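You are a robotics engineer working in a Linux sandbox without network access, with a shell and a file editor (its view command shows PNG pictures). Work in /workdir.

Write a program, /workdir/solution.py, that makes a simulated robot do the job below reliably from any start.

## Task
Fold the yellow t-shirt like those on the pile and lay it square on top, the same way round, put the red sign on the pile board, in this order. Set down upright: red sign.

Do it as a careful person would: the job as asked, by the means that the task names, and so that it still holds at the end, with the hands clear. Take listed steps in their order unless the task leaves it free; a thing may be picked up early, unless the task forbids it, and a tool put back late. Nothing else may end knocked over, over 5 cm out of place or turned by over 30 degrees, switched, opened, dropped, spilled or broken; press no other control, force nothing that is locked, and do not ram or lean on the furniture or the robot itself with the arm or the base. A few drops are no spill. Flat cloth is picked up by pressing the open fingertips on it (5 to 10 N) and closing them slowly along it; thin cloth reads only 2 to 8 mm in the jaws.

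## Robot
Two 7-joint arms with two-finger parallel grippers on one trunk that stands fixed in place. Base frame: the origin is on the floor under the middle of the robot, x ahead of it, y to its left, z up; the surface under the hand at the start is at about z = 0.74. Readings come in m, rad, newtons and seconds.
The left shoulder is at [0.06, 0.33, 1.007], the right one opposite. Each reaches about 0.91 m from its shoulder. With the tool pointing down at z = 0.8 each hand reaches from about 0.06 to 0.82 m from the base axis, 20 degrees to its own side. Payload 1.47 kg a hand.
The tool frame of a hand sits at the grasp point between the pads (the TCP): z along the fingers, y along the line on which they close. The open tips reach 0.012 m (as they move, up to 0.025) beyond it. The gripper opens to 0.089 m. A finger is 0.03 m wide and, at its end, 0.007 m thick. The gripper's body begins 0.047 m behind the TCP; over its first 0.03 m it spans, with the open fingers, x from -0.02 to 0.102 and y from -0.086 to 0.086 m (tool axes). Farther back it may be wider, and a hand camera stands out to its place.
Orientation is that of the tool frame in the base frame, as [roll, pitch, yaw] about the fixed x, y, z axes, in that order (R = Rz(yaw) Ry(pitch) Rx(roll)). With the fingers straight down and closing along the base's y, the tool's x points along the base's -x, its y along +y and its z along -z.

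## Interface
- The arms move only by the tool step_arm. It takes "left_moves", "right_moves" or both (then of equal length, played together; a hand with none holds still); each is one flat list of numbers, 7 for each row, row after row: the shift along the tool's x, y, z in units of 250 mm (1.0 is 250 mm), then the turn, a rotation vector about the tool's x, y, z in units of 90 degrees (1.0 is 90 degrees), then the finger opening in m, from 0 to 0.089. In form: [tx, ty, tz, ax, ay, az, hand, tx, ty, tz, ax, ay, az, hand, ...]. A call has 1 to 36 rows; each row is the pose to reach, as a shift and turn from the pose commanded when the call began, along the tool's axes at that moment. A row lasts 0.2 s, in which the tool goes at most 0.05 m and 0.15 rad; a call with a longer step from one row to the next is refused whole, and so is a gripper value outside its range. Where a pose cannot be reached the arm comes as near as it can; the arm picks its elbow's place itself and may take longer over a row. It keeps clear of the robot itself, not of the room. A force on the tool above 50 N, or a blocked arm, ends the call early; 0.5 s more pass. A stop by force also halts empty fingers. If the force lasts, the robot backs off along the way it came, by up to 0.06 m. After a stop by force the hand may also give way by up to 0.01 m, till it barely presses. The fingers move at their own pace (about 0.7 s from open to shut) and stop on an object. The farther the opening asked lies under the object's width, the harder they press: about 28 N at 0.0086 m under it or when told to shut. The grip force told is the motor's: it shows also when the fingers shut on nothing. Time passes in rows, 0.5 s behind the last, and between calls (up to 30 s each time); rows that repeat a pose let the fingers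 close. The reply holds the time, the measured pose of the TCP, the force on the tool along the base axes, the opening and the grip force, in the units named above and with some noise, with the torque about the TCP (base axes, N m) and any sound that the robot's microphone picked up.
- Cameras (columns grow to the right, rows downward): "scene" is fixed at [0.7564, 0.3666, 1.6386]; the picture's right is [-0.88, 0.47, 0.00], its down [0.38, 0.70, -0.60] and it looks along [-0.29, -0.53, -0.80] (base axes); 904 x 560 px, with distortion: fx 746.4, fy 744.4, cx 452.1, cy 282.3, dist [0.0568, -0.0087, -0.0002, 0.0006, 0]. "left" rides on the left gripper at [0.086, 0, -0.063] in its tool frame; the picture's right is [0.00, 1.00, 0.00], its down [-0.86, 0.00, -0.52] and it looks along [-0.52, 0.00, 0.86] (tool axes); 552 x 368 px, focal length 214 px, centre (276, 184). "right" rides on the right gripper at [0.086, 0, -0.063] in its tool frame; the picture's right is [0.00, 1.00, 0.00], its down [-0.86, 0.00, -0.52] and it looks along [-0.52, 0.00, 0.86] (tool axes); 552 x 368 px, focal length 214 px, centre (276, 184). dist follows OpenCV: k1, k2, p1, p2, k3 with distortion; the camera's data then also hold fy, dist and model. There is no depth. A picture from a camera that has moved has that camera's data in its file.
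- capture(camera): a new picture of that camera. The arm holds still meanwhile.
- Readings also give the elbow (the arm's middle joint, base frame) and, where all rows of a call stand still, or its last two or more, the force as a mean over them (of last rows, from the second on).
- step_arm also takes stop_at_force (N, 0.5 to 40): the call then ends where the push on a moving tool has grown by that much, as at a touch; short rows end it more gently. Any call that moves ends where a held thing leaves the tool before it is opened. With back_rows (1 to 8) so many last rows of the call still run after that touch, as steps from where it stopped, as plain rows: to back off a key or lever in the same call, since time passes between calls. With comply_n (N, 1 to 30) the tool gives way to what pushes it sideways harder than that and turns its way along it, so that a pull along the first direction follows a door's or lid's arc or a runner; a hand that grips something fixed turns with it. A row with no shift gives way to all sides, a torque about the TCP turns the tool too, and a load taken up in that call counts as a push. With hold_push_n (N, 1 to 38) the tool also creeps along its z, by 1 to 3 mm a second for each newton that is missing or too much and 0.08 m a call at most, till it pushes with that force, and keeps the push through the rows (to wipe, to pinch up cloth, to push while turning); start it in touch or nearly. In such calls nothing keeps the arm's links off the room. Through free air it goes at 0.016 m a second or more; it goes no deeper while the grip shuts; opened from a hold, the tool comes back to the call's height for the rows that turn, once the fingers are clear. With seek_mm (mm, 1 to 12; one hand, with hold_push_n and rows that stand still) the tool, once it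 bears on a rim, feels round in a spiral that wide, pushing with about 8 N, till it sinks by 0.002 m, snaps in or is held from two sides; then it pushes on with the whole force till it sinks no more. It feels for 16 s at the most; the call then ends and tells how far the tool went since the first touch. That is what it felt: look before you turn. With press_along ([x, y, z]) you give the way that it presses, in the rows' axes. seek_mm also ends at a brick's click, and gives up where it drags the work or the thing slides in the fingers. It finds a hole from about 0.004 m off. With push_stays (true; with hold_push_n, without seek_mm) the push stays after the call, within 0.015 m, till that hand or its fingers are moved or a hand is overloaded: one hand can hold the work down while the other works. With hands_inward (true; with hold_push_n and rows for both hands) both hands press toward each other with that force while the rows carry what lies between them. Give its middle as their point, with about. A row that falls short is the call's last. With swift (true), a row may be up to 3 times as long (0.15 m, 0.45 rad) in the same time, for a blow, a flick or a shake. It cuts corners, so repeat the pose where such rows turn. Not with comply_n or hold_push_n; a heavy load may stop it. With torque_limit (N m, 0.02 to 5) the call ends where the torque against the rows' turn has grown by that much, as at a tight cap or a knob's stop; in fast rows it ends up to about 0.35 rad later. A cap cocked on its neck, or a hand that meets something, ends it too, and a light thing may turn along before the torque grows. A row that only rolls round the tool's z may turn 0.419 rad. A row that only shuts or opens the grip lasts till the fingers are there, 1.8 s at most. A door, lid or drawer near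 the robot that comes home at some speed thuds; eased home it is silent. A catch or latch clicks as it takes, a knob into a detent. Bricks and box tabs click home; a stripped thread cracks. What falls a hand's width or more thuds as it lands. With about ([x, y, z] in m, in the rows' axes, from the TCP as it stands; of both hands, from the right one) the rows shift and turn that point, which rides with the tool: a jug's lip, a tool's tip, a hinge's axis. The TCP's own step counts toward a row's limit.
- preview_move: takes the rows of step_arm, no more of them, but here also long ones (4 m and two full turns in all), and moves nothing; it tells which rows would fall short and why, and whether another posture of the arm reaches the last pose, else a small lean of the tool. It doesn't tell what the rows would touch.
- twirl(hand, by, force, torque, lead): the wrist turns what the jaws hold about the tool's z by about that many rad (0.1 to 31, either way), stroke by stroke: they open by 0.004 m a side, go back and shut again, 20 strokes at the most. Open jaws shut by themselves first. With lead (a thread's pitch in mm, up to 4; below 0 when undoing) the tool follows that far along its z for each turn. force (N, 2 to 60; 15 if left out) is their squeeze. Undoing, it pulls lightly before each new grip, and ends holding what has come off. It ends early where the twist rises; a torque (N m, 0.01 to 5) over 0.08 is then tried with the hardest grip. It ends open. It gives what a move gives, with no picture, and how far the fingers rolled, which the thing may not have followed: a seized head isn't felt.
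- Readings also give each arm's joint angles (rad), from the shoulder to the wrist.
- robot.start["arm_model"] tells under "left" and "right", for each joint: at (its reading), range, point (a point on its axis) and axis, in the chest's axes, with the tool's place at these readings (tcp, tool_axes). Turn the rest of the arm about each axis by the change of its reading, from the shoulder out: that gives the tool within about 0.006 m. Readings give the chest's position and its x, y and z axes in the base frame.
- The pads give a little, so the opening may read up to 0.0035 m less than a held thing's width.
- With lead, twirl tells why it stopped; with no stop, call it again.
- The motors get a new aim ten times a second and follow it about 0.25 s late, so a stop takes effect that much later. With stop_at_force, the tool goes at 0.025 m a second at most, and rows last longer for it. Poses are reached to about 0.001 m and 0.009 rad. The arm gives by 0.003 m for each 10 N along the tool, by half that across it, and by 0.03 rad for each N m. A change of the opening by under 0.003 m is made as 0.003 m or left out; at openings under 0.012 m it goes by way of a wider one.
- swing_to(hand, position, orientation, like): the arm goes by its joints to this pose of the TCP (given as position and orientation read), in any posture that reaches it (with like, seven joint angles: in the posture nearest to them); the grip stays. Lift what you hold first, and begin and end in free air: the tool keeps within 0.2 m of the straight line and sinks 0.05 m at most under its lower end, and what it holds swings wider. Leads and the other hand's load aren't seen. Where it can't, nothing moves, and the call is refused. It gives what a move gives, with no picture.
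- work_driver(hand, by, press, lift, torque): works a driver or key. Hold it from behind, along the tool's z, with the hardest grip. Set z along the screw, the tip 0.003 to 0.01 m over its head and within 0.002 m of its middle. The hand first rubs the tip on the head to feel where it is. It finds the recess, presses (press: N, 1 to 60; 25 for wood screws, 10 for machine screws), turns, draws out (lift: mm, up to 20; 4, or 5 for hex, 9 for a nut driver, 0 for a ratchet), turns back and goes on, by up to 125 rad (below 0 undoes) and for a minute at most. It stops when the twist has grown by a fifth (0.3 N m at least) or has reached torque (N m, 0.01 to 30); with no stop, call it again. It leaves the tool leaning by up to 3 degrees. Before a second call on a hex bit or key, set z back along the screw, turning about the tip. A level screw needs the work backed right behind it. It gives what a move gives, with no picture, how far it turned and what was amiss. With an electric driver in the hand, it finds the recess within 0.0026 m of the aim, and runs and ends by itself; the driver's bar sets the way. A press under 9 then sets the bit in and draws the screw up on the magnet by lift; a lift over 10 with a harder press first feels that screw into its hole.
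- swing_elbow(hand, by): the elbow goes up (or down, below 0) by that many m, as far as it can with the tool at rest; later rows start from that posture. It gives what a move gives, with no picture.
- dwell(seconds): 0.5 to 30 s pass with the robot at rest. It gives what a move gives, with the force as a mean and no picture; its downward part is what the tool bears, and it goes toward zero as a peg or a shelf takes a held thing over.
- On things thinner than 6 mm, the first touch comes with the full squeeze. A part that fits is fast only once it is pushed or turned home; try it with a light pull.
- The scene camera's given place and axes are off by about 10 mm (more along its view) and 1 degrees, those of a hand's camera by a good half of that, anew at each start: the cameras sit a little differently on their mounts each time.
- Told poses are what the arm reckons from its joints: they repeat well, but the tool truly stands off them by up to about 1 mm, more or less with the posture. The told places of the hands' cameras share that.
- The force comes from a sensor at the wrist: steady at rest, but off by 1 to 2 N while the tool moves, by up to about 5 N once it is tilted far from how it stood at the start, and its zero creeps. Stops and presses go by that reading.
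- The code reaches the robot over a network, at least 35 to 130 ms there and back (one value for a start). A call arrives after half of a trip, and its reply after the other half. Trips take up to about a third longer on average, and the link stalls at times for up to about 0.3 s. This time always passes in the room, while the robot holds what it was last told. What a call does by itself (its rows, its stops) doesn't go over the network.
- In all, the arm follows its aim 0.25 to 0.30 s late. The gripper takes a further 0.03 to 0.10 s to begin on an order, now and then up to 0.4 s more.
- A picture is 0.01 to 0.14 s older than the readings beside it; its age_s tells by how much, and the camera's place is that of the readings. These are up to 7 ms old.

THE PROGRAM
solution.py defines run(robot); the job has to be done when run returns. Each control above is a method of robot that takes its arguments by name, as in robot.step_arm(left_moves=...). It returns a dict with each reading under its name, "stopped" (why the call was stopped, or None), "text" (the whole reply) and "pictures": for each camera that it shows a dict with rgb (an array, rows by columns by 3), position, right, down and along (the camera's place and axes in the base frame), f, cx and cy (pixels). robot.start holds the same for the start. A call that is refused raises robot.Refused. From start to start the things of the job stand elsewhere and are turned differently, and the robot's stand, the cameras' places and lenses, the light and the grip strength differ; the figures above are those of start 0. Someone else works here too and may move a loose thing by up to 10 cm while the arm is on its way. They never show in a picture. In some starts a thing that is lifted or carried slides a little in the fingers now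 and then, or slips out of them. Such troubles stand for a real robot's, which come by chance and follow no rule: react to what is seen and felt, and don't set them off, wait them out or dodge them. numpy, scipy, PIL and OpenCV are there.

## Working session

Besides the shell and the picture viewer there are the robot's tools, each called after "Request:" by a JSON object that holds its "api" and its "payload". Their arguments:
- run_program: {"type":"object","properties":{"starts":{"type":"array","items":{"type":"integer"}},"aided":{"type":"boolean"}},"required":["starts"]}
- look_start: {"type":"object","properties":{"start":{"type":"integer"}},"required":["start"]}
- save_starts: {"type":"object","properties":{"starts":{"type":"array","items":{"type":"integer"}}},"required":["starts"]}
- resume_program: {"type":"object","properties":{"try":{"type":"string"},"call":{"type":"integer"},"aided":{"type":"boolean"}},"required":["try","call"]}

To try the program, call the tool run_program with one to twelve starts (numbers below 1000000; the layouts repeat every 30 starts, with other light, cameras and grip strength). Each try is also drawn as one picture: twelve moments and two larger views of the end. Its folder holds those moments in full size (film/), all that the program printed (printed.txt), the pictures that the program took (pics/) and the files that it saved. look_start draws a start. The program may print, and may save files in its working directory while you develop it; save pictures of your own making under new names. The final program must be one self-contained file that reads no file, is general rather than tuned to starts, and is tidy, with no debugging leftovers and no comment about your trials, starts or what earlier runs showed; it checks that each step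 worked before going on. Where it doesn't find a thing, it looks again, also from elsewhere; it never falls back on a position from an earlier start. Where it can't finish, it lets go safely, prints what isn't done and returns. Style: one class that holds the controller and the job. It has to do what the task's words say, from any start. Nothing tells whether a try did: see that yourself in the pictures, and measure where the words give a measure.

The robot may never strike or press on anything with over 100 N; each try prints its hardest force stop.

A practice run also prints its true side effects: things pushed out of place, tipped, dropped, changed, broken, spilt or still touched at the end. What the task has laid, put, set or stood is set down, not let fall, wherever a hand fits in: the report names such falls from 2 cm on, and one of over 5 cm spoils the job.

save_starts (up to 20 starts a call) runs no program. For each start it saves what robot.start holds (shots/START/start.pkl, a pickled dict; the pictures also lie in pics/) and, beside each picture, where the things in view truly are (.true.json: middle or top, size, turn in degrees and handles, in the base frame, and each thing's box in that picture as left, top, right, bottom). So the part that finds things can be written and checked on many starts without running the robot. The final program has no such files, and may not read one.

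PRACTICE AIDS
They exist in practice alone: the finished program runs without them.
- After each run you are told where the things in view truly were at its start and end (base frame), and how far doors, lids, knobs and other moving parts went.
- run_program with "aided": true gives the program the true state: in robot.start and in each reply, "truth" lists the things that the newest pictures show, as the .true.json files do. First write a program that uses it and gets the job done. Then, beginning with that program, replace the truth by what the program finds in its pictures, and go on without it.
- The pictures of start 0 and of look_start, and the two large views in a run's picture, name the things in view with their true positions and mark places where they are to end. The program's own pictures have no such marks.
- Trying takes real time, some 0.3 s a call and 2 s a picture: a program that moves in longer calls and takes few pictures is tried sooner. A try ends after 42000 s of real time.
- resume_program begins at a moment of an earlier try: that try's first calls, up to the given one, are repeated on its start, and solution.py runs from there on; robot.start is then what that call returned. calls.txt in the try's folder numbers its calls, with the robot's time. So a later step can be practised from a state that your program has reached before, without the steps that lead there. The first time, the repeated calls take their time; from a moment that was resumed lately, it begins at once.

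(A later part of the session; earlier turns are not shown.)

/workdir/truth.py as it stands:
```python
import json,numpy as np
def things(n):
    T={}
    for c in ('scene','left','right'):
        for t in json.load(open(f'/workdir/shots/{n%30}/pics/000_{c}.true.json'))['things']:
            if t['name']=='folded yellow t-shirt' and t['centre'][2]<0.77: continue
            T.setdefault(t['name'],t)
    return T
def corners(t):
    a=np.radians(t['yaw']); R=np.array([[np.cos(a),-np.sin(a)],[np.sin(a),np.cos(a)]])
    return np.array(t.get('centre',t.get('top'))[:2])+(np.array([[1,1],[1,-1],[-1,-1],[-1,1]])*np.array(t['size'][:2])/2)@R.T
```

```bash
cd /workdir && cat src/40_cloth.py src/50_job.py
```

```text
    # ---- Handling cloth ----

    def pinch_pose(self, hand, point, wanted, tilt, facing):
        """Fingertips on the table at a point, and their closing direction.

        As the reach demands, the hand is tilted about its closing line, and then turned.
        """
        for turn in np.radians([0, 15, -15, 30, -30, 45, -45, 60, -60]):
            closing = np.cos(turn) * wanted + np.sin(turn) * self.across(wanted)
            ahead = self.across(closing)
            ahead *= np.sign(ahead @ (point - SHOULDER[hand][:2]))
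            for degrees in range(tilt, 50, 4):
                sine = np.sin(np.radians(degrees))
                pose = self.aim(point + 0.02 * sine * ahead, TABLE + 0.015 * sine,
                                self.yaw_for(hand, closing, facing), degrees * ahead, 0)
                if self.reaches(hand, pose + [*(0.02 * closing), 0.03, 0, 0, 0, 0]):
                    return pose, closing
        raise RuntimeError("the cloth lies out of reach")

    def pinch(self, spots, opening=0.04, sweep=True, tilt=0, facing=130, layers=0.003):
        """Pinch up cloth; spots maps hands to a point and the closing direction.

        With sweep, one finger stays on the point and the other comes in from that direction,
        so that an edge is taken without pulling at the rest.
        """
        room = self.distance(self.blocked)
        shut, start = {}, {}
        for hand, (point, closing) in spots.items():
            shut[hand], closing = self.pinch_pose(hand, point, closing, tilt, facing)
            middle = point + sweep * closing * opening / 2
            if min(room[self.cell(middle + side * closing * opening / 2)] for side in (-1, 1)) < 0.006:
                raise RuntimeError("there is no room for the fingers")
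            start[hand] = shut[hand] + [*(middle - point), layers + 0.002, 0, 0, 0, opening]
        idle = {hand: self.rest(hand) for hand in HANDS if hand not in spots and not self.holds(hand)}
        above = lambda lift: {hand: start[hand] + [0, 0, lift, 0, 0, 0, 0] for hand in spots}
        if not self.move({**idle, **above(0.12)}, above(0.03), {**start, "pace": 0.015}):
            raise RuntimeError("the hand was stopped on its way down")
        closed = {hand: self.aim(shut[hand][:2], grip=0) for hand in spots}
        self.move({hand: self.aim() for hand in spots} | {"rows": 2}, closed | {"rows": 5}, closed,
                  hold_push_n=7)
        if all(map(self.holds, spots)):
            return True
        self.let_go({hand: np.zeros(2) for hand in spots})
        return False

    def let_go(self, strokes):
        """Open the hands, stroke the pinched edge down flat, and lift them off."""
        ends = {hand: self.pose[hand][:2] + stroke for hand, stroke in strokes.items()}
        self.move({hand: self.aim(grip=0.022) for hand in ends},
                  {hand: self.aim(end, grip=0.03) for hand, end in ends.items()} | {"pace": 0.02},
                  {hand: self.aim(z=self.pose[hand][2] + 0.12) for hand in ends})

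    def abreast(self, x, z, span, ahead=0, toe=25):
        """Poses that hold a line square across the lane."""
        return {hand: self.aim((x, self.lane + SIDE[hand] * span / 2), z, 90, self.toe(hand, toe, ahead))
                for hand in HANDS}

    def stretch(self, x, z, span, most, force):
        """Lift what both hands hold, and draw them apart until it is taut; give their distance."""
        self.carry({hand: self.aim(z=max(self.pose[hand][2], TABLE + 0.1)) for hand in HANDS},
                   self.abreast(x, z, span, 20))
        if abs(self.reading["left_ft_force"][1] - self.reading["right_ft_force"][1]) < force:
            self.move(self.abreast(x, z, most, 20) | {"pace": 0.01}, stop_at_force=force)
        if not all(map(self.holds, HANDS)):
            raise RuntimeError("the shirt slipped")
        return self.pose[LEFT][1] - self.pose[RIGHT][1]

    def lay_down(self, span, drop, end):
        """Lay what hangs between the hands onto the table, drawing it toward the robot."""
        far = min(end + drop + 0.08, self.edge + 0.46)
        self.carry(self.abreast(far, TABLE + drop + 0.06, span, 45) | {"pace": 0.03},
                   self.abreast(far, TABLE + drop + 0.05, span, 45) | {"rows": 2},
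                   self.abreast(end + 0.06, TABLE + 0.06, span, 5) | {"pace": 0.04},
                   self.abreast(end, TABLE + 0.02, span) | {"pace": 0.03})
        self.let_go({hand: np.array([-0.04, 0]) for hand in HANDS})

    def pinch_corner(self, hand, shirt, direction):
        """Pinch the shirt's farthest point in a direction."""
        free = (self.distance(self.blocked) > 0.03) & (GRID[..., 0] > self.edge + 0.03)
        points = GRID[shirt & free & (np.linalg.norm(GRID - SHOULDER[hand][:2], axis=2) < 0.845)]
        if not len(points):
            raise RuntimeError("the shirt doesn't lie free on the table")
        reach = points @ direction
        end = points[reach > reach.max() - 0.003].mean(axis=0)
        outward = self.unit(end - points[np.linalg.norm(points - end, axis=1) < 0.04].mean(axis=0))
        ahead = self.unit(outward + 2 * self.unit(end - SHOULDER[hand][:2]))
        return self.pinch({hand: (end - 0.016 * outward, self.across(ahead))}, 0.045, sweep=False)

    def take_lowest(self, holder, height):
        """Let the shirt hang from one hand, lay out its tail, and pinch the tip with the other."""
        hand = RIGHT if holder == LEFT else LEFT
        self.carry({holder: self.aim(z=self.pose[holder][2] + 0.09), hand: self.rest(hand)},
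                   {holder: self.aim((self.edge + 0.36, self.lane), 1.28, 110, self.toe(holder, 10, 55))},
                   {holder: self.aim((self.edge / 2 + 0.16, self.lane + SIDE[holder] * 0.11), TABLE + height,
                                     lean=self.toe(holder, 20))})
        for _ in range(3):
            self.move({hand: self.aim((self.edge + 0.25, self.lane + SIDE[hand] * 0.15), 1.0, 90,
                                      self.toe(hand, 20), WIDE)})
            shirt = self.find_shirt(self.colours([self.snap(hand)], TABLE + 0.004), 0.002)
            if shirt is not None and self.pinch_corner(hand, shirt, [0.95, SIDE[hand] * 0.3]):
                return
        raise RuntimeError("the shirt's lowest corner couldn't be pinched")

    # ---- Spreading ----

    def shirt_outline(self, half, place):
        """An outline laid with its collar at (x, y) and its length at an angle."""
        points = np.array(half + [(down, -out) for down, out in half[::-1]])
        axis = np.array([np.cos(place[2]), np.sin(place[2])])
        return place[:2] + points @ np.array([axis, self.across(axis)])

    def fit(self, mismatch, guess, steps):
        simplex = np.vstack([guess, guess + np.diag(steps)])
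        result = minimize(mismatch, guess, method="Nelder-Mead",
                          options={"initial_simplex": simplex, "xatol": 5e-4, "fatol": 1e-3})
        return result.x, result.fun

    def fit_diagonal(self, shirt, line):
        """Match the shirt as it lies when it was held by a cuff and the opposite hem corner."""
        beyond = GRID[..., 0] > line + 0.08

        def mismatch(place):
            model = self.polygon(self.shirt_outline(OUTLINE, place))
            return self.area((model ^ shirt) & beyond) / max(self.area(shirt & beyond), 0.01)

        fits = []
        for side in (1, -1):
            cuff, hem = np.array(CUFF) * [1, side], np.array(HEM) * [1, -side]
            angle = -side * np.pi / 2 - np.arctan2(*(cuff - hem)[::-1])
            middle = Rotation.from_euler("z", angle).apply([*(cuff + hem) / 2, 0])[:2]
            guess = np.array([line - middle[0], self.lane - middle[1], angle])
            place, left_over = self.fit(mismatch, guess, [0.015, 0.015, 0.08])
            fits.append((place, left_over + (abs(place[2] - angle) > 0.4)))
        return min(fits, key=lambda found: found[1])

    def fit_flat(self, shirt):
        """Match the shirt as it lies flat with its collar near, whatever its sleeves do."""
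        def mismatch(place):
            missing = self.polygon(self.shirt_outline(TRUNK, place)) & ~shirt
            extra = shirt & ~self.polygon(self.shirt_outline(OUTLINE, place))
            return self.area(missing | extra) / self.area(shirt)

        points = GRID[shirt]
        guess = np.array([points[:, 0].max() - HEM[0], points[:, 1].mean(), 0])
        return self.fit(mismatch, guess, [0.015, 0.015, 0.08])

    def edge_near(self, shirt, point, outward):
        """Where the shirt really ends on the line through a point."""
        along, aside = self.local(point, outward)
        strip = shirt & (np.abs(aside) < 0.006) & (np.abs(along) < 0.04)
        if not strip.any() or along[strip].max() > 0.035:
            raise RuntimeError("the shirt's edge isn't where it should be")
        return point + outward * along[strip].max()

    def take_diagonal(self, shirt, face_up):
        """Get hold of two opposite corners, stretch the shirt between them, and lay it down.

        The shirt ends face down if the left hand has the wearer's right side.
        """
        points = GRID[shirt] - GRID[shirt].mean(axis=0)
        heaped = self.area(shirt) < 0.075
        farthest = self.unit(points[np.linalg.norm(points, axis=1).argmax()])
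        if not self.pinch_corner(LEFT, shirt, farthest if heaped else [0.7, -0.7 if face_up else 0.7]):
            return
        self.take_lowest(LEFT, 0.09 if heaped else 0.22)
        if heaped:
            self.let_go({LEFT: np.zeros(2)})
            self.take_lowest(RIGHT, 0.22)
        span = np.linalg.norm(self.pose[LEFT][:3] - self.pose[RIGHT][:3])
        self.lay_down(self.stretch(self.edge + 0.25, 1.12, span, 0.58, 2.5) - 0.01, 0.28, self.edge + 0.05)

    def lay_by_shoulders(self, shirt, place, hold=0.16, depth=0.02, extra=0.02):
        """Take the shirt by the tops of its sleeves and lay it flat, collar near."""
        seam = self.unit(np.subtract(OUTLINE[3], NECK))
        top = CUFF + self.unit(np.subtract(OUTLINE[3], CUFF)) * (CUFF[1] - hold) / 0.867
        points = self.shirt_outline([top, top + self.across(seam)], place)
        spots = {}
        ends = [(points[0], points[1] - points[0]), (points[3], points[2] - points[3])]
        for hand, (point, outward) in zip(HANDS, sorted(ends, key=lambda end: -end[0][1])):
            spots[hand] = self.edge_near(shirt, point, outward) - depth * outward, outward
        if self.pinch(spots, depth + 0.015, facing=100):
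            span = np.linalg.norm(self.pose[LEFT][:2] - self.pose[RIGHT][:2])
            span = self.stretch(self.edge + 0.3, 1.2, span, span + extra, 2.5)
            self.lay_down(span, HEM[0] - top[0], self.edge + top[0] + depth)

    def spread(self):
        """Bring the shirt to lie flat and face down; give its collar's place and its long axis."""
        for _ in range(12):
            shirt, face_up = self.look()
            flat, flaw = self.fit_flat(shirt)
            diagonal, diagonal_flaw = self.fit_diagonal(shirt, self.edge + 0.05)
            if flaw < 0.05 and not face_up:
                return flat[:2], np.array([np.cos(flat[2]), np.sin(flat[2])])
            try:
                if diagonal_flaw < 0.1:
                    self.lay_by_shoulders(shirt, diagonal)
                elif flaw < 0.15 and not face_up:
                    self.lay_by_shoulders(shirt, flat)
                else:
                    self.take_diagonal(shirt, face_up)
            except RuntimeError:
                self.put_down()
        raise RuntimeError("the shirt couldn't be spread")

    # ---- Folding ----

    def fold_over(self, goals, height, stroke, toe):
        """Carry what the hands pinch over to their goals in a low arc, and lay it down."""
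        steps, strokes = [{} for _ in range(6)], {}
        for hand, goal in goals.items():
            start, way = self.pose[hand], goal - self.pose[hand][:2]
            strokes[hand] = stroke * self.unit(way)
            for step, angle in zip(steps, np.linspace(0, np.pi, 7)[1:]):
                share = (1 - np.cos(angle)) / 2
                rise = share * height + 0.3 * np.linalg.norm(way) * np.sin(angle)
                lean = start[4:6] + share * (self.toe(hand, toe) - start[4:6] if toe else 0)
                step[hand] = self.aim(start[:2] + share * way, start[2] + rise, lean=lean)
        self.carry(*steps)
        self.let_go(strokes)

    def fold_side(self, hand, collar, axis, half, stroke=0.025, hem=0.03):
        """Fold in one side: first the sleeve, then the hem corner, then whatever sticks out."""
        outward = SIDE[hand] * self.across(axis)
        down, out = self.local(collar, axis)
        out = SIDE[hand] * out
        todo = [down < 0.25, np.abs(down - HEM[0] + hem) < 0.008]
        for _ in range(6):
            shirt, _ = self.look()
            score = np.where(shirt & (todo[0] if todo else True), out, -1)
            end = score > score.max() - 0.003
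            end_down, end_out = down[end].mean(), score.max()
            if not todo and end_out < half + 0.02:
                return
            foot = collar + np.clip(end_down, 0.03, HEM[0] - 0.018) * axis
            if self.pinch({hand: (foot + (end_out - 0.022) * outward, outward)}, layers=0.005):
                self.fold_over({hand: foot + (2 * half - end_out + 0.022) * outward}, 0.014, stroke, 0)
                todo = todo[1:]
        raise RuntimeError("a side of the shirt doesn't stay folded")

    def fold_half(self, collar, axis):
        """Fold the hem up to the shoulders."""
        down, out = self.local(collar, axis)
        for _ in range(3):
            shirt, _ = self.look()
            end = shirt & (down > down[shirt].max() - 0.05)
            spots, goals = {}, {}
            for hand in HANDS:
                aside = SIDE[hand] * max((SIDE[hand] * out[end]).max() - 0.025, 0.062)
                hem = down[shirt & (np.abs(out - aside) < 0.02)].max()
                foot = collar + aside * self.across(axis)
                spots[hand] = foot + (hem - 0.02) * axis, 0.5 * axis + 0.866 * SIDE[hand] * self.across(axis)
                goals[hand] = foot + 0.043 * axis
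            if self.pinch(spots, tilt=20, facing=170, layers=0.006):
                self.fold_over(goals, 0.02, 0.02, 15)
                return
        raise RuntimeError("the hem couldn't be pinched")

    def stack(self, axis, hands=HANDS, depth=0.03):
        """Lift the folded shirt by its crease and lay it onto the pile, which turns it face up."""
        self.measure_pile()
        middle, ahead, size = self.pile
        half = 0.062 * (len(hands) - 1)
        for _ in range(3):
            shirt, _ = self.look(0.012)
            centre = GRID[shirt].mean(axis=0)
            down, out = self.local(centre, axis)
            spots = {}
            for hand in hands:
                crease = down[shirt & (np.abs(out - SIDE[hand] * half) < 0.01)].max()
                spots[hand] = centre + (crease - depth) * axis + SIDE[hand] * half * self.across(axis), axis
            if self.pinch(spots, depth + 0.02, tilt=8, facing=270, layers=0.012):
                break
        else:
            raise RuntimeError("the folded shirt couldn't be pinched")
        drop = size[0] - depth

        def over(along, z, lean):
            return {hand: self.aim(middle + along * ahead + SIDE[hand] * half * self.across(ahead), z,
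                                   self.yaw_for(hand, ahead, 270),
                                   lean * ahead - SIDE[hand] * 8 * self.across(ahead)) for hand in hands}

        far, near = size[0] / 2, depth - size[0] / 2
        self.carry({hand: self.aim(self.pose[hand][:2] - 0.06 * axis, TABLE + 0.14) for hand in hands},
                   {hand: self.aim(z=PILE_TOP + drop + 0.05) for hand in hands},
                   over(0, PILE_TOP + drop + 0.05, 30), over(far + 0.015, PILE_TOP + drop + 0.035, 60),
                   over(far + 0.015, PILE_TOP + drop + 0.025, 60) | {"rows": 2},
                   over(near + 0.04, PILE_TOP + 0.05, 15) | {"pace": 0.03},
                   over(near, PILE_TOP + 0.02, 10) | {"pace": 0.02})
        self.let_go({hand: -0.04 * ahead for hand in hands})

    # ---- The job ----

    def put_down(self):
        """Leave the shirt lying in the lane, with both hands open above it."""
        loaded = [hand for hand in HANDS if self.holds(hand)][:1]
        free = [hand for hand in HANDS if hand not in loaded]
        self.move({hand: self.aim(grip=max(self.pose[hand][6], 0.03)) for hand in free},
                  {hand: self.aim(z=max(self.pose[hand][2], 0.92)) for hand in free},
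                  {hand: self.rest(hand) for hand in free})
        for hand in loaded:
            self.move({hand: self.aim(z=max(self.pose[hand][2], 1.05))},
                      {hand: self.aim((self.edge + 0.3, self.lane), 1.2, 90, (30, 0))},
                      {hand: self.aim((self.edge + 0.12, self.lane), TABLE + 0.05, lean=(0, 0))})
            self.let_go({hand: np.zeros(2)})
        self.move({hand: self.rest(hand) for hand in HANDS})
        for hand in HANDS:
            self.swing_home(hand)
```

```bash
cd /workdir && cat dev.py dev_log.py build.sh; cat view.py fin.py tr.py sm.py
```

```text
import traceback
class Dev(ShirtFolder):
    def let_go(self, strokes):
        self.robot.capture(camera="scene")
        super().let_go(strokes)
    def look(self, *a):
        r = super().look(*a); log("LOOK", "area", round(self.area(r[0]), 4), "star", r[1], "lane", round(self.lane, 3)); return r
    def pinch(self, spots, *a, **k):
        r = super().pinch(spots, *a, **k); log("PINCH", {h: np.round(np.r_[s], 3).tolist() for h, s in spots.items()}, r); return r
    def lay_down(self, *a):
        log("LAY", np.round(a, 3)); self.robot.capture(camera="scene")
        super().lay_down(*a)
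A, B, C, D = (0.145, 0.02, 0.03), (0.16, 0.015, 0.03), (0.175, 0.015, 0.03), (0.19, 0.015, 0.03)
E_, F = (0.16, 0.025, 0.01), (0.13, 0.02, 0.03)
VAR = {  # relays, side stroke, hem inset, carry
    0: ([A, B], 0.025, 0.03, 2), 1: ([B, A], 0.025, 0.06, 1), 2: ([C, B], 0.01, 0.03, 2), 4: ([D, E_], 0.025, 0.06, 1),
    7: ([E_, C], 0.025, 0.03, 2), 8: ([F, B], 0.01, 0.06, 1), 11: ([B, C], 0.025, 0.03, 2), 12: ([C, A], 0.025, 0.06, 1),
    14: ([A, D], 0.01, 0.03, 1), 21: ([B, F], 0.025, 0.06, 2), 24: ([F, C], 0.025, 0.03, 2), 29: ([E_, B], 0.01, 0.06, 2)}
def job(b, n):
    relays, stroke, inset, carry = VAR.get(n, VAR[0]); relays = list(relays)
    b.survey(); log("SURVEY", b.edge, b.lane, b.pile)
    b.park_sign()
    for attempt in range(8):
        shirt, up = b.look(); place, m = b.fit_flat(shirt); diag, dm = b.fit_diagonal(shirt, b.edge + 0.05)
        log("FIT", place.round(3), round(m, 3), round(dm, 3))
        if not up and m < 0.18 and (m < 0.045 or not relays): break
        if attempt == 7: return
        try:
            if dm < 0.1 or (m < 0.18 and not up):
                v = relays.pop(0) if relays else A; log("RELAY", v)
                b.lay_by_shoulders(shirt, diag if dm < 0.1 else place, *v)
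            else: b.take_diagonal(shirt, up)
        except RuntimeError as e:
            log("TROUBLE", e); b.put_down()
    collar, axis = place[:2], np.array([np.cos(place[2]), np.sin(place[2])])
    for h in HANDS:
        try: b.fold_side(h, collar, axis, 0.09, stroke, inset)
        except RuntimeError as e:
            log("TROUBLE", e); b.put_down()
    b.fold_half(collar, axis)
    b.stack(axis, HANDS if carry == 2 else (RIGHT,))
    b.move({LEFT: b.rest(LEFT)}); b.over_pile()
    b.place_sign(); b.over_pile()
def run(robot):
    b = Dev(Spy(robot))
    try: job(b, STARTS[tuple(robot.start["left_position"][:2])])
    except Exception: log(traceback.format_exc())

# ======== development wrapper ========
import time as _time
_LOG = open("log.txt", "w")
def log(*a): print(*a, file=_LOG, flush=True)
class Spy:
    def __init__(s, robot): s.r = robot; s.start = robot.start; s.Refused = robot.Refused; s.n = 0; s.truth = None
    def __getattr__(s, name):
        def call(**kw):
            t = _time.time()
            for k in kw:
                if k.endswith("_moves"): kw[k] = [float(v) for v in kw[k]]
            r = getattr(s.r, name)(**kw); s.n += 1
            if name == "capture":
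                s.truth = r.get("truth")
                x = [(t["own_corners"], t["neck"], t.get("lies_open"), t["top_z"]) for t in s.truth or [] if t["name"] == "yellow t-shirt" and "own_corners" in t]
                log(f"#{s.n} pic", kw["camera"], *x)
            elif "time_s" in r:
                hs = [h for h in HANDS if h + "_moves" in kw or kw.get("hand") == h]
                n = max([len(v) // 7 for k, v in kw.items() if k.endswith("_moves")] or [0])
                log(f"#{s.n} t={r['time_s']:.1f} real={_time.time()-t:.0f} n={n}", *[f"| {h[0]} {np.round(r[h+'_position'],3).tolist()} w={r[h+'_width']} g={r[h+'_grip_force']} f={r[h+'_ft_force']} q={np.round(r[h+'_joint angles'],1).tolist()}" for h in hs])
                for line in r["text"].split("\n"):
                    if line and not line.startswith(("time_s", "left_", "right_", "chest ", "left joints", "right joints", "truth")): log("      TEXT", line[:200])
            return r
        return call
cd /workdir; cat src/*.py dev_log.py starts.py dev.py > solution.py
"""view.py looks RUN N.. | scene RUN N.. : contact sheets of a run"""
from off import *
import sys,re,ast
def events(d):
    files=[f for f in sorted(glob.glob(d+'/pics/*.png')) if '/000_' not in f]; ev=[]; k=0
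    for l in open(d+'/log.txt'):
        m=re.match(r'#(\d+) pic (\w+) ?(.*)',l)
        if m and k<len(files):
            t=None
            if m[3]:
                try: t=ast.literal_eval(m[3][:m[3].index(')')+1])
                except Exception: pass
            ev.append(dict(kind='pic',n=int(m[1]),hand=m[2],file=files[k],truth=t)); k+=1
        elif not l.startswith(('#',' ')): ev.append(dict(kind=l.split()[0] if l.split() else '',line=l.strip()))
    return ev
def load(e): return dict(loadpic(e['file']),hand=e['hand'])
def folder(d,ev=None):
    ev=ev or events(d); b=ShirtFolder(R0); P=[load(e) for e in ev if e['kind']=='pic'][:10]
    try: b.mount=pickle.load(open(d+'/mount.pkl','rb'))
    except Exception: b.calibrate(P); pickle.dump(b.mount,open(d+'/mount.pkl','wb'))
    s=[e for e in ev if e['kind']=='SURVEY'][0]['line']; v=[float(x) for x in re.findall(r'-?\d+\.\d*(?:e-?\d+)?',s)]
    b.edge,b.lane=v[:2]; b.pile=(np.array(v[2:4]),np.array(v[4:6]),np.array(v[6:8])); b.blocked=np.zeros(GRID.shape[:2],bool)
    return b
def merged(b,P,h):
    rgb=np.zeros(GRID.shape[:2]+(3,),np.uint8); least=np.full(GRID.shape[:2],np.inf)
    for p in P:
        v,seen=b.top_view(p,h); pl=b.camera(p)[0]; sl=np.linalg.norm(GRID-pl[:2],axis=2)/(pl[2]-h); m=seen&(sl<least); rgb[m]=v[m]; least[m]=sl[m]
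    return rgb
def looks(ev):
    out=[]
    for i,e in enumerate(ev):
        if e['kind']=='LOOK':
            P=[x for x in ev[:i] if x['kind']=='pic'][-2:]; out.append((P,e['line']))
    return out
def sheet(b,P,label,k=0.8,h=TABLE+0.004,hy=0.3):
    lane=b.lane if abs(b.lane-0.07)<0.08 else 0.1
    xr=(b.edge-0.04,b.edge+0.52); yr=(lane-hy,lane+hy)
    im=disp(merged(b,[load(p) for p in P],h),xr,yr,k)
    t=P[-1]['truth']
    if t:
        for j,p in enumerate(t[0]+[t[1]]):
            cv2.putText(im,['h0','h1','c0','c1','n'][j],(int((yr[1]-p[1])/CELL*k)-6,int((xr[1]-p[0])/CELL*k)+4),0,0.4,(255,0,0),1)
    cv2.putText(im,label,(3,12),0,0.45,(255,255,255),1); return im
if __name__=='__main__':
    mode,run=sys.argv[1:3]; ims=[]; cols=6
    for a in sys.argv[3:]:
        if a.startswith('k='): K=float(a[2:]); continue
        if a.startswith('c='): cols=int(a[2:]); continue
        n,_,sel=a.partition(':'); d=f'runs/{run}_start{n}'; ev=events(d); lo,hi=[int(x) for x in sel.split('-')] if sel else (0,9999)
        if mode=='looks':
            b=folder(d,ev)
            ims+=[sheet(b,P,f"{n} #{P[0]['n']}",globals().get('K',0.8)) for P,l in looks(ev) if lo<=P[0]['n']<=hi]
        else:
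            for e in ev:
                if e['kind']=='pic' and lo<=e['n']<=hi and (e['hand']=='scene' or mode=='all'):
                    im=cv2.imread(e['file']); im=im[:,130:780] if e['hand']=='scene' else im
                    im=cv2.resize(im,None,fx=globals().get('K',0.5),fy=globals().get('K',0.5),interpolation=cv2.INTER_AREA)
                    cv2.putText(im,f"{n} #{e['n']}",(3,12),0,0.45,(0,0,255),1); ims.append(im)
    cv2.imwrite('v/a.png',tile(ims,cols))
def after(ev,kind):
    """the looks that follow events of a kind"""
    out=[]; tag=None
    for i,e in enumerate(ev):
        if e['kind']==kind: tag=e['line']
        if e['kind']=='LOOK' and tag: out.append(([x for x in ev[:i] if x['kind']=='pic'][-2:],tag)); tag=None
    return out
"""per start: lengthwise fold, package, and the pile at the end"""
from view import *
ims=[]; run=sys.argv[1]
for n in sys.argv[2:]:
    d=f'runs/{run}_start{n}'; ev=events(d); b=folder(d,ev); L=looks(ev)
    A=[float(l.split()[2]) for P,l in L]; k=next((i for i in range(len(L)-1,0,-1) if A[i]>0.06),len(L)-1)
    ims.append(sheet(b,L[k][0],f"{n} #{L[k][0][0]['n']}",0.9,hy=0.17))
    P=L[min(k+1,len(L)-1)][0]; im=disp(merged(b,[load(p) for p in P],TABLE+0.012),(b.edge-.04,b.edge+.30),(b.lane-.15,b.lane+.15) if 0 else (P[0]['truth'][1][1]-.15,P[0]['truth'][1][1]+.15) if P[0]['truth'] else (-.1,.2),1.48); ims.append(im)
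    e=[e for e in ev if e['kind']=='pic' and e['hand']!='scene'][-1]; c=b.pile[0]; im=disp(b.top_view(load(e),0.80)[0],(c[0]-.2,c[0]+.18),(c[1]-.17,c[1]+.17),1.33)
    q=[c+s*b.pile[1]*b.pile[2][0]/2+t*b.across(b.pile[1])*b.pile[2][1]/2 for s,t in ((1,1),(1,-1),(-1,-1),(-1,1))]
    cv2.polylines(im,[np.int32([[(c[1]+.17-y)/CELL*1.33,(c[0]+.18-x)/CELL*1.33] for x,y in q])],True,(0,0,255),1); ims.append(im)
cv2.imwrite('v/a.png',tile(ims,6))
from view import *
run=sys.argv[1]
for a in sys.argv[2:]:
    n,lo=a.split(':'); d=f'runs/{run}_start{n}'; ev=events(d); b=folder(d,ev); last=None
    for e in ev:
        if e['kind']=='FIT': v=[float(x) for x in re.findall(r'-?\d+\.\d*',e['line'])]; c,ax=np.array(v[:2]),np.array([np.cos(v[2]),np.sin(v[2])])
        if e['kind']=='pic' and e['n']>=int(lo) and e['truth'] and e['truth']!=last:
            last=e['truth']; P=np.array(last[0]+[last[1]])
            on=np.linalg.norm(P[4,:2]-b.pile[0])<0.18
            o,x=(b.pile[0]+b.pile[1]*0.109,-b.pile[1]) if on else (c,ax)
            print(n,'#%d'%e['n'],'pile' if on else 'tabl',' '.join('%s(%4d %4d %3d)'%(k,1e3*(p[:2]-o)@x,1e3*(p[:2]-o)@b.across(x),1e3*(p[2]-TABLE)) for k,p in zip(('h0','h1','c0','c1','n'),P)),last[3])
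import sys,re,glob
for n in sys.argv[2:]:
    out=[]; k=0
    for l in open(f'runs/{sys.argv[1]}_start{n}/log.txt'):
        w=l.split()
        if l.startswith('#'): k=w[0]
        elif l.startswith('FIT'): out.append(f'{k}:f{w[-2]}/d{w[-1]}')
        elif l.startswith('PINCH'): out.append('p' if w[-1]=='True' else 'PFAIL')
        elif l.startswith('LOOK'): out.append('*' if 'True' in l else '') 
        elif l.startswith(('RELAY','TROUBLE','Runtime','NOTE')) or 'Error' in l or 'Refused' in l: out.append('['+l.strip()[:70].replace('RELAY ','')+']')
        elif 'TEXT' in l and 'changed by as much' not in l: out.append(f'<{k} {l.strip()[5:75]}>')
    print(n,' '.join(x for x in out if x))
```

```bash
cd /workdir; cat mock2.py; cat off.py; ls runs | head -100
```

```text
"""Dry run with synthetic masks: reach, clearance, row limits."""
import sys,os,inspect,numpy as np,runpy
os.chdir('/tmp'); sys.path.insert(0,'/workdir')
from mock import Mock
from truth import things,corners
from scipy.spatial.transform import Rotation as Rot
G=runpy.run_path('/workdir/solution.py'); globals().update({k:v for k,v in G.items() if not k.startswith('__')})
class M(Mock):
    def step_arm(s,**kw):
        if kw.get('stop_at_force')==2.5:
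            for h in HANDS: kw[h+'_moves']=kw[h+'_moves'][:21]
        r=super().step_arm(**kw)
        for h in HANDS:
            if s.r[h+'_width']==0: s.r[h+'_width']=0.026 if any(f.function=='take_sign' for f in inspect.stack(0)) else 0.003
        return s.reply()
def make(n):
    T=things(n); c=np.array(T['yellow t-shirt']['centre'][:2])
    class D(Dev):
        worst=(9,''); far=(0,''); k=0
        def survey(s):
            for h in HANDS: s.swing_home(h)
            s.edge=min((0.275,0.325,0.375),key=lambda v:abs(v-(c[0]-0.24))); s.lane=c[1]-0.03; s.blocked=np.zeros(GRID.shape[:2],bool)
            p=T['folded yellow t-shirt']; a=np.radians(p['yaw']+90); s.pile=(np.array(p['centre'][:2]),np.array([np.cos(a),np.sin(a)]),np.array([.217,.181])); s.sign=np.array(T['red sign']['centre'][:2])
        def snap(s,h): return None
        def measure_pile(s): s.over_pile()
        def colours(s,*a):
            z=np.zeros(GRID.shape[:2],bool); return dict(seen=~z,green=~s.polygon(corners(T['pile board'])),yellow=s.on_pile(0),red=z)
        def map_room(s,*a): pass
        def look(s,*a): return super().look(*a)[0],getattr(s,'j',0)==2 and n%2==0
        def see_sign(s): return s.sign,np.array([0,1.])
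        def move_sign(s,spot,axis):
            super().move_sign(spot,axis); s.sign=spot; return True
        def find_shirt(s,v,*a):
            f=[x.function for x in inspect.stack(0)]; e,l=s.edge,s.lane; flat=np.array([e,l,0.05*(n%3-1)])
            if 'take_lowest' in f: return s.polygon(np.array([[e+.05,l-.05],[e+.05,l+.05],[e+.36,l-0.02]]))
            if not {'fold_side','fold_half','stack'}&set(f):
                s.j=getattr(s,'j',0)+1
                if s.j==1: return np.linalg.norm(GRID-c,axis=2)<0.11
                if s.j==2: return s.polygon(s.shirt_outline([(0.05,.24),(.13,.162),(.36,.162)],flat))
                if s.j==3:
                    side=1 if n%2 else -1; cuff,hem=np.array(CUFF)*[1,side],np.array(HEM)*[1,-side]; a=-side*np.pi/2-np.arctan2(*(cuff-hem)[::-1]); m=Rot.from_euler('z',a).apply([*(cuff+hem)/2,0])[:2]
                    return s.polygon(s.shirt_outline(OUTLINE,np.array([e+.05-m[0],l-m[1],a])))&(GRID[...,0]>e+.05)
                if s.j==4: return s.polygon(s.shirt_outline(OUTLINE[:-2]+[(.183,.14),(.435,.14)],flat))
                return s.polygon(s.shirt_outline(OUTLINE,flat))
            if 'fold_side' in f:
                s.k+=1
                if s.k%3: return s.polygon(s.shirt_outline(OUTLINE if n%2 else TRUNK,flat))
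            if 'fold_side' in f or 'fold_half' in f: return s.polygon(s.shirt_outline([(0,.092),(.435,.092)],flat))
            if 'stack' in f: return s.polygon(s.shirt_outline([(0,.092),(.229,.092)],flat))
            return s.polygon(s.shirt_outline(TRUNK,flat))
        def plan(s,steps):
            rows=super().plan(steps); who='/'.join(x.function for x in inspect.stack(0)[2:5])
            for r in rows:
                s.worst=min(s.worst,(round(s.clearance(r),3),who))
                for h in HANDS:
                    tcp,turn=s.tool(h,r[h]); al=turn.apply([0,0,1]); arm=tcp-SHOULDER[h]
                    s.far=max(s.far,(round(np.linalg.norm(arm-0.247*al-0.076*s.unit(arm-(arm@al)*al)),3),who))
            return rows
    return D
for n in map(int,sys.argv[1:]):
    m=M(n); b=make(n)(Spy(m))
    try: job(b,n); e=''
    except RuntimeError as x: e=str(x)+' '+'/'.join(f.name for f in __import__('traceback').extract_tb(x.__traceback__)[2:])
    print(n,round(m.t),*b.worst,*b.far,e)
print([l for l in open('/tmp/log.txt') if 'TROUBLE' in l])
import pickle,glob,json,runpy,numpy as np,cv2,time
from tools import loadpic,tile
from truth import things,corners
ns={}
exec(''.join(open(f).read() for f in sorted(glob.glob('/workdir/src/*.py'))),ns)
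globals().update({k:v for k,v in ns.items() if not k.startswith('__')})
class R0:
    start=pickle.load(open('/workdir/shots/0/start.pkl','rb'))
def pics(d):
    return [dict(loadpic(f),hand=f.split('_')[-1][:-4],n=int(f.split('/')[-1][:3])) for f in sorted(glob.glob(d+'/pics/*.png')) if '/000_' not in f and 'scene' not in f]
def disp(im,xr=(0.1,1.0),yr=(-0.8,0.7),k=1):
    a=[int(round((v-o)/CELL)) for v,o in zip(xr+yr,(ORIGIN[0],)*2+(ORIGIN[1],)*2)]
    im=im[a[2]:a[3],a[0]:a[1]].swapaxes(0,1)[::-1,::-1]
    if im.dtype==bool: im=np.uint8(im)*255
    im=np.dstack([im]*3) if im.ndim==2 else im[:,:,::-1]
    return cv2.resize(np.ascontiguousarray(im),None,fx=k,fy=k,interpolation=cv2.INTER_AREA if k<1 else cv2.INTER_CUBIC)
003_start0
004_start0
004_start11
004_start15
005_start14
006_start11
006_start13
006_start14
006_start15
006_start16
006_start19
006_start21
006_start25
006_start26
006_start27
006_start4
006_start9
007_start0
007_start11
007_start12
007_start18
007_start19
007_start21
007_start24
007_start29
007_start3
007_start5
007_start6
007_start8
008_start0
008_start11
008_start12
008_start18
008_start19
008_start21
008_start24
008_start29
008_start3
008_start5
008_start6
008_start8
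009_start0
009_start1
009_start11
009_start12
009_start14
009_start2
009_start21
009_start24
009_start29
009_start4
009_start7
009_start8
```

View /workdir/start0/pics/000_scene.png

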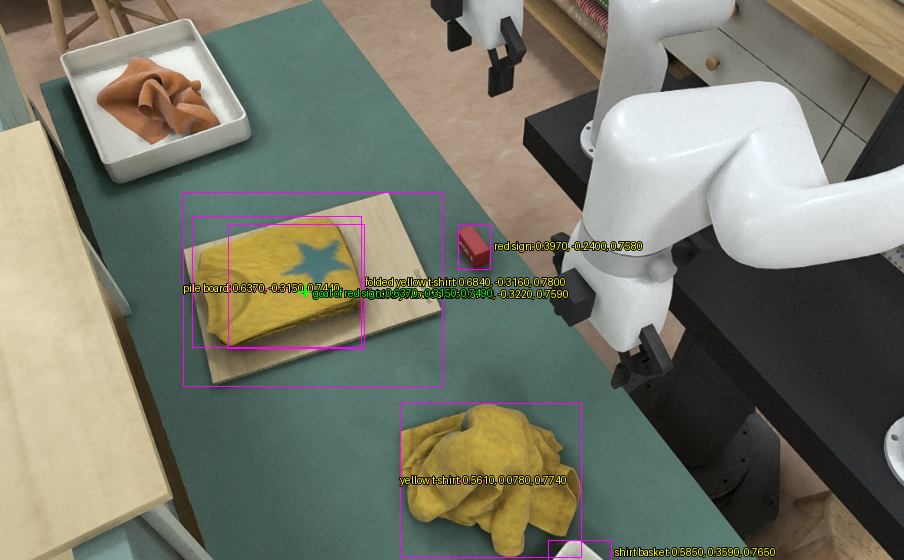

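```bash
cd /workdir && python sm.py 009 0 1 2 4 7 8 11 12 14 21 24 29 && python view.py looks 009 c=5 k=1.1 7:60-200
```

```text
0 #33:f3.407/d0.516 p p p #55:f0.793/d0.285 p p * #71:f0.813/d0.284 p p p #94:f0.539/d0.027 [(0.145, 0.02, 0.03)] p #105:f0.084/d0.243 [(0.16, 0.015, 0.03)] p #116:f0.05/d0.249 p p [TROUBLE there is no room for the fingers] p p
1 #33:f3.446/d0.631 p p p * #56:f0.555/d0.28 p p * #72:f0.624/d0.231 p p #88:f0.65/d0.285 p p #104:f0.545/d0.025 [(0.16, 0.015, 0.03)] PFAIL #111:f0.558/d0.023 [(0.145, 0.02, 0.03)] p #122:f0.072/d0.255 p p p p p p
2 #33:f3.54/d0.658 p p p #56:f0.834/d0.059 [(0.175, 0.015, 0.03)] [TROUBLE the shirt's edge isn't where it should be] #63:f0.838/d0.061 [(0.16, 0.015, 0.03)] PFAIL #70:f0.812/d0.056 [(0.145, 0.02, 0.03)] p #81:f0.107/d0.274 p p p p PFAIL PFAIL PFAIL [raise RuntimeError("the hem couldn't be pinched")] [RuntimeError: the hem couldn't be pinched]
4 #33:f3.442/d0.533 p p p #56:f0.842/d0.163 p p #72:f0.604/d0.033 [(0.19, 0.015, 0.03)] p #83:f0.197/d0.231 p p * #99:f0.5/d0.034 [(0.16, 0.025, 0.01)] p #110:f0.169/d0.229 p p p p p p
7 #35:f3.375/d0.617 p p p #57:f0.6/d0.043 [(0.16, 0.025, 0.01)] p #68:f0.063/d0.223 [(0.175, 0.015, 0.03)] p #79:f0.033/d0.209 p p p p p p
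8 #33:f3.546/d0.541 p p p #55:f0.523/d0.264 p p * #70:f0.395/d0.032 [(0.13, 0.02, 0.03)] p #81:f0.138/d0.273 [(0.16, 0.015, 0.03)] p #92:f0.052/d0.232 [TROUBLE there is no room for the fingers] p p PFAIL PFAIL p p
11 #33:f3.489/d0.64 p p p #56:f0.549/d0.038 [(0.16, 0.015, 0.03)] p #67:f0.107/d0.272 [(0.175, 0.015, 0.03)] p #78:f0.071/d0.237 p p [TROUBLE there is no room for the fingers] p p
12 #33:f3.447/d0.538 p p p #55:f0.592/d0.27 p p #70:f0.512/d0.08 [(0.175, 0.015, 0.03)] p #81:f0.053/d0.219 [(0.145, 0.02, 0.03)] p #92:f0.03/d0.222 p p p p p PFAIL p p
14 #33:f3.39/d0.63 p p p #56:f0.839/d0.183 p p #71:f0.235/d0.202 p p * #87:f0.518/d0.041 [(0.145, 0.02, 0.03)] p #98:f0.077/d0.236 [(0.19, 0.015, 0.03)] p #109:f0.04/d0.221 p p p p p p
21 #33:f3.473/d0.646 p p p #55:f0.897/d0.059 [(0.16, 0.015, 0.03)] [TROUBLE the shirt's edge isn't where it should be] #62:f0.895/d0.059 [(0.13, 0.02, 0.03)] p #73:f0.675/d0.15 p p #89:f1.003/d0.219 p p p #112:f0.789/d0.512 p p p #135:f0.571/d0.037 [(0.145, 0.02, 0.03)] p * #146:f0.076/d0.257
24 #33:f3.412/d1.533 p p p #55:f0.753/d0.328 p p #71:f0.509/d0.03 [(0.13, 0.02, 0.03)] p #82:f0.092/d0.254 [(0.175, 0.015, 0.03)] p #93:f0.056/d0.223 p p p [TROUBLE there is no room for the fingers] p p
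29 #33:f3.346/d0.626 p p p #56:f0.774/d0.052 [(0.16, 0.025, 0.01)] p #67:f0.204/d0.264 p p #83:f0.593/d0.034 [(0.16, 0.015, 0.03)] p #94:f0.058/d0.22 p p p p p p p
```

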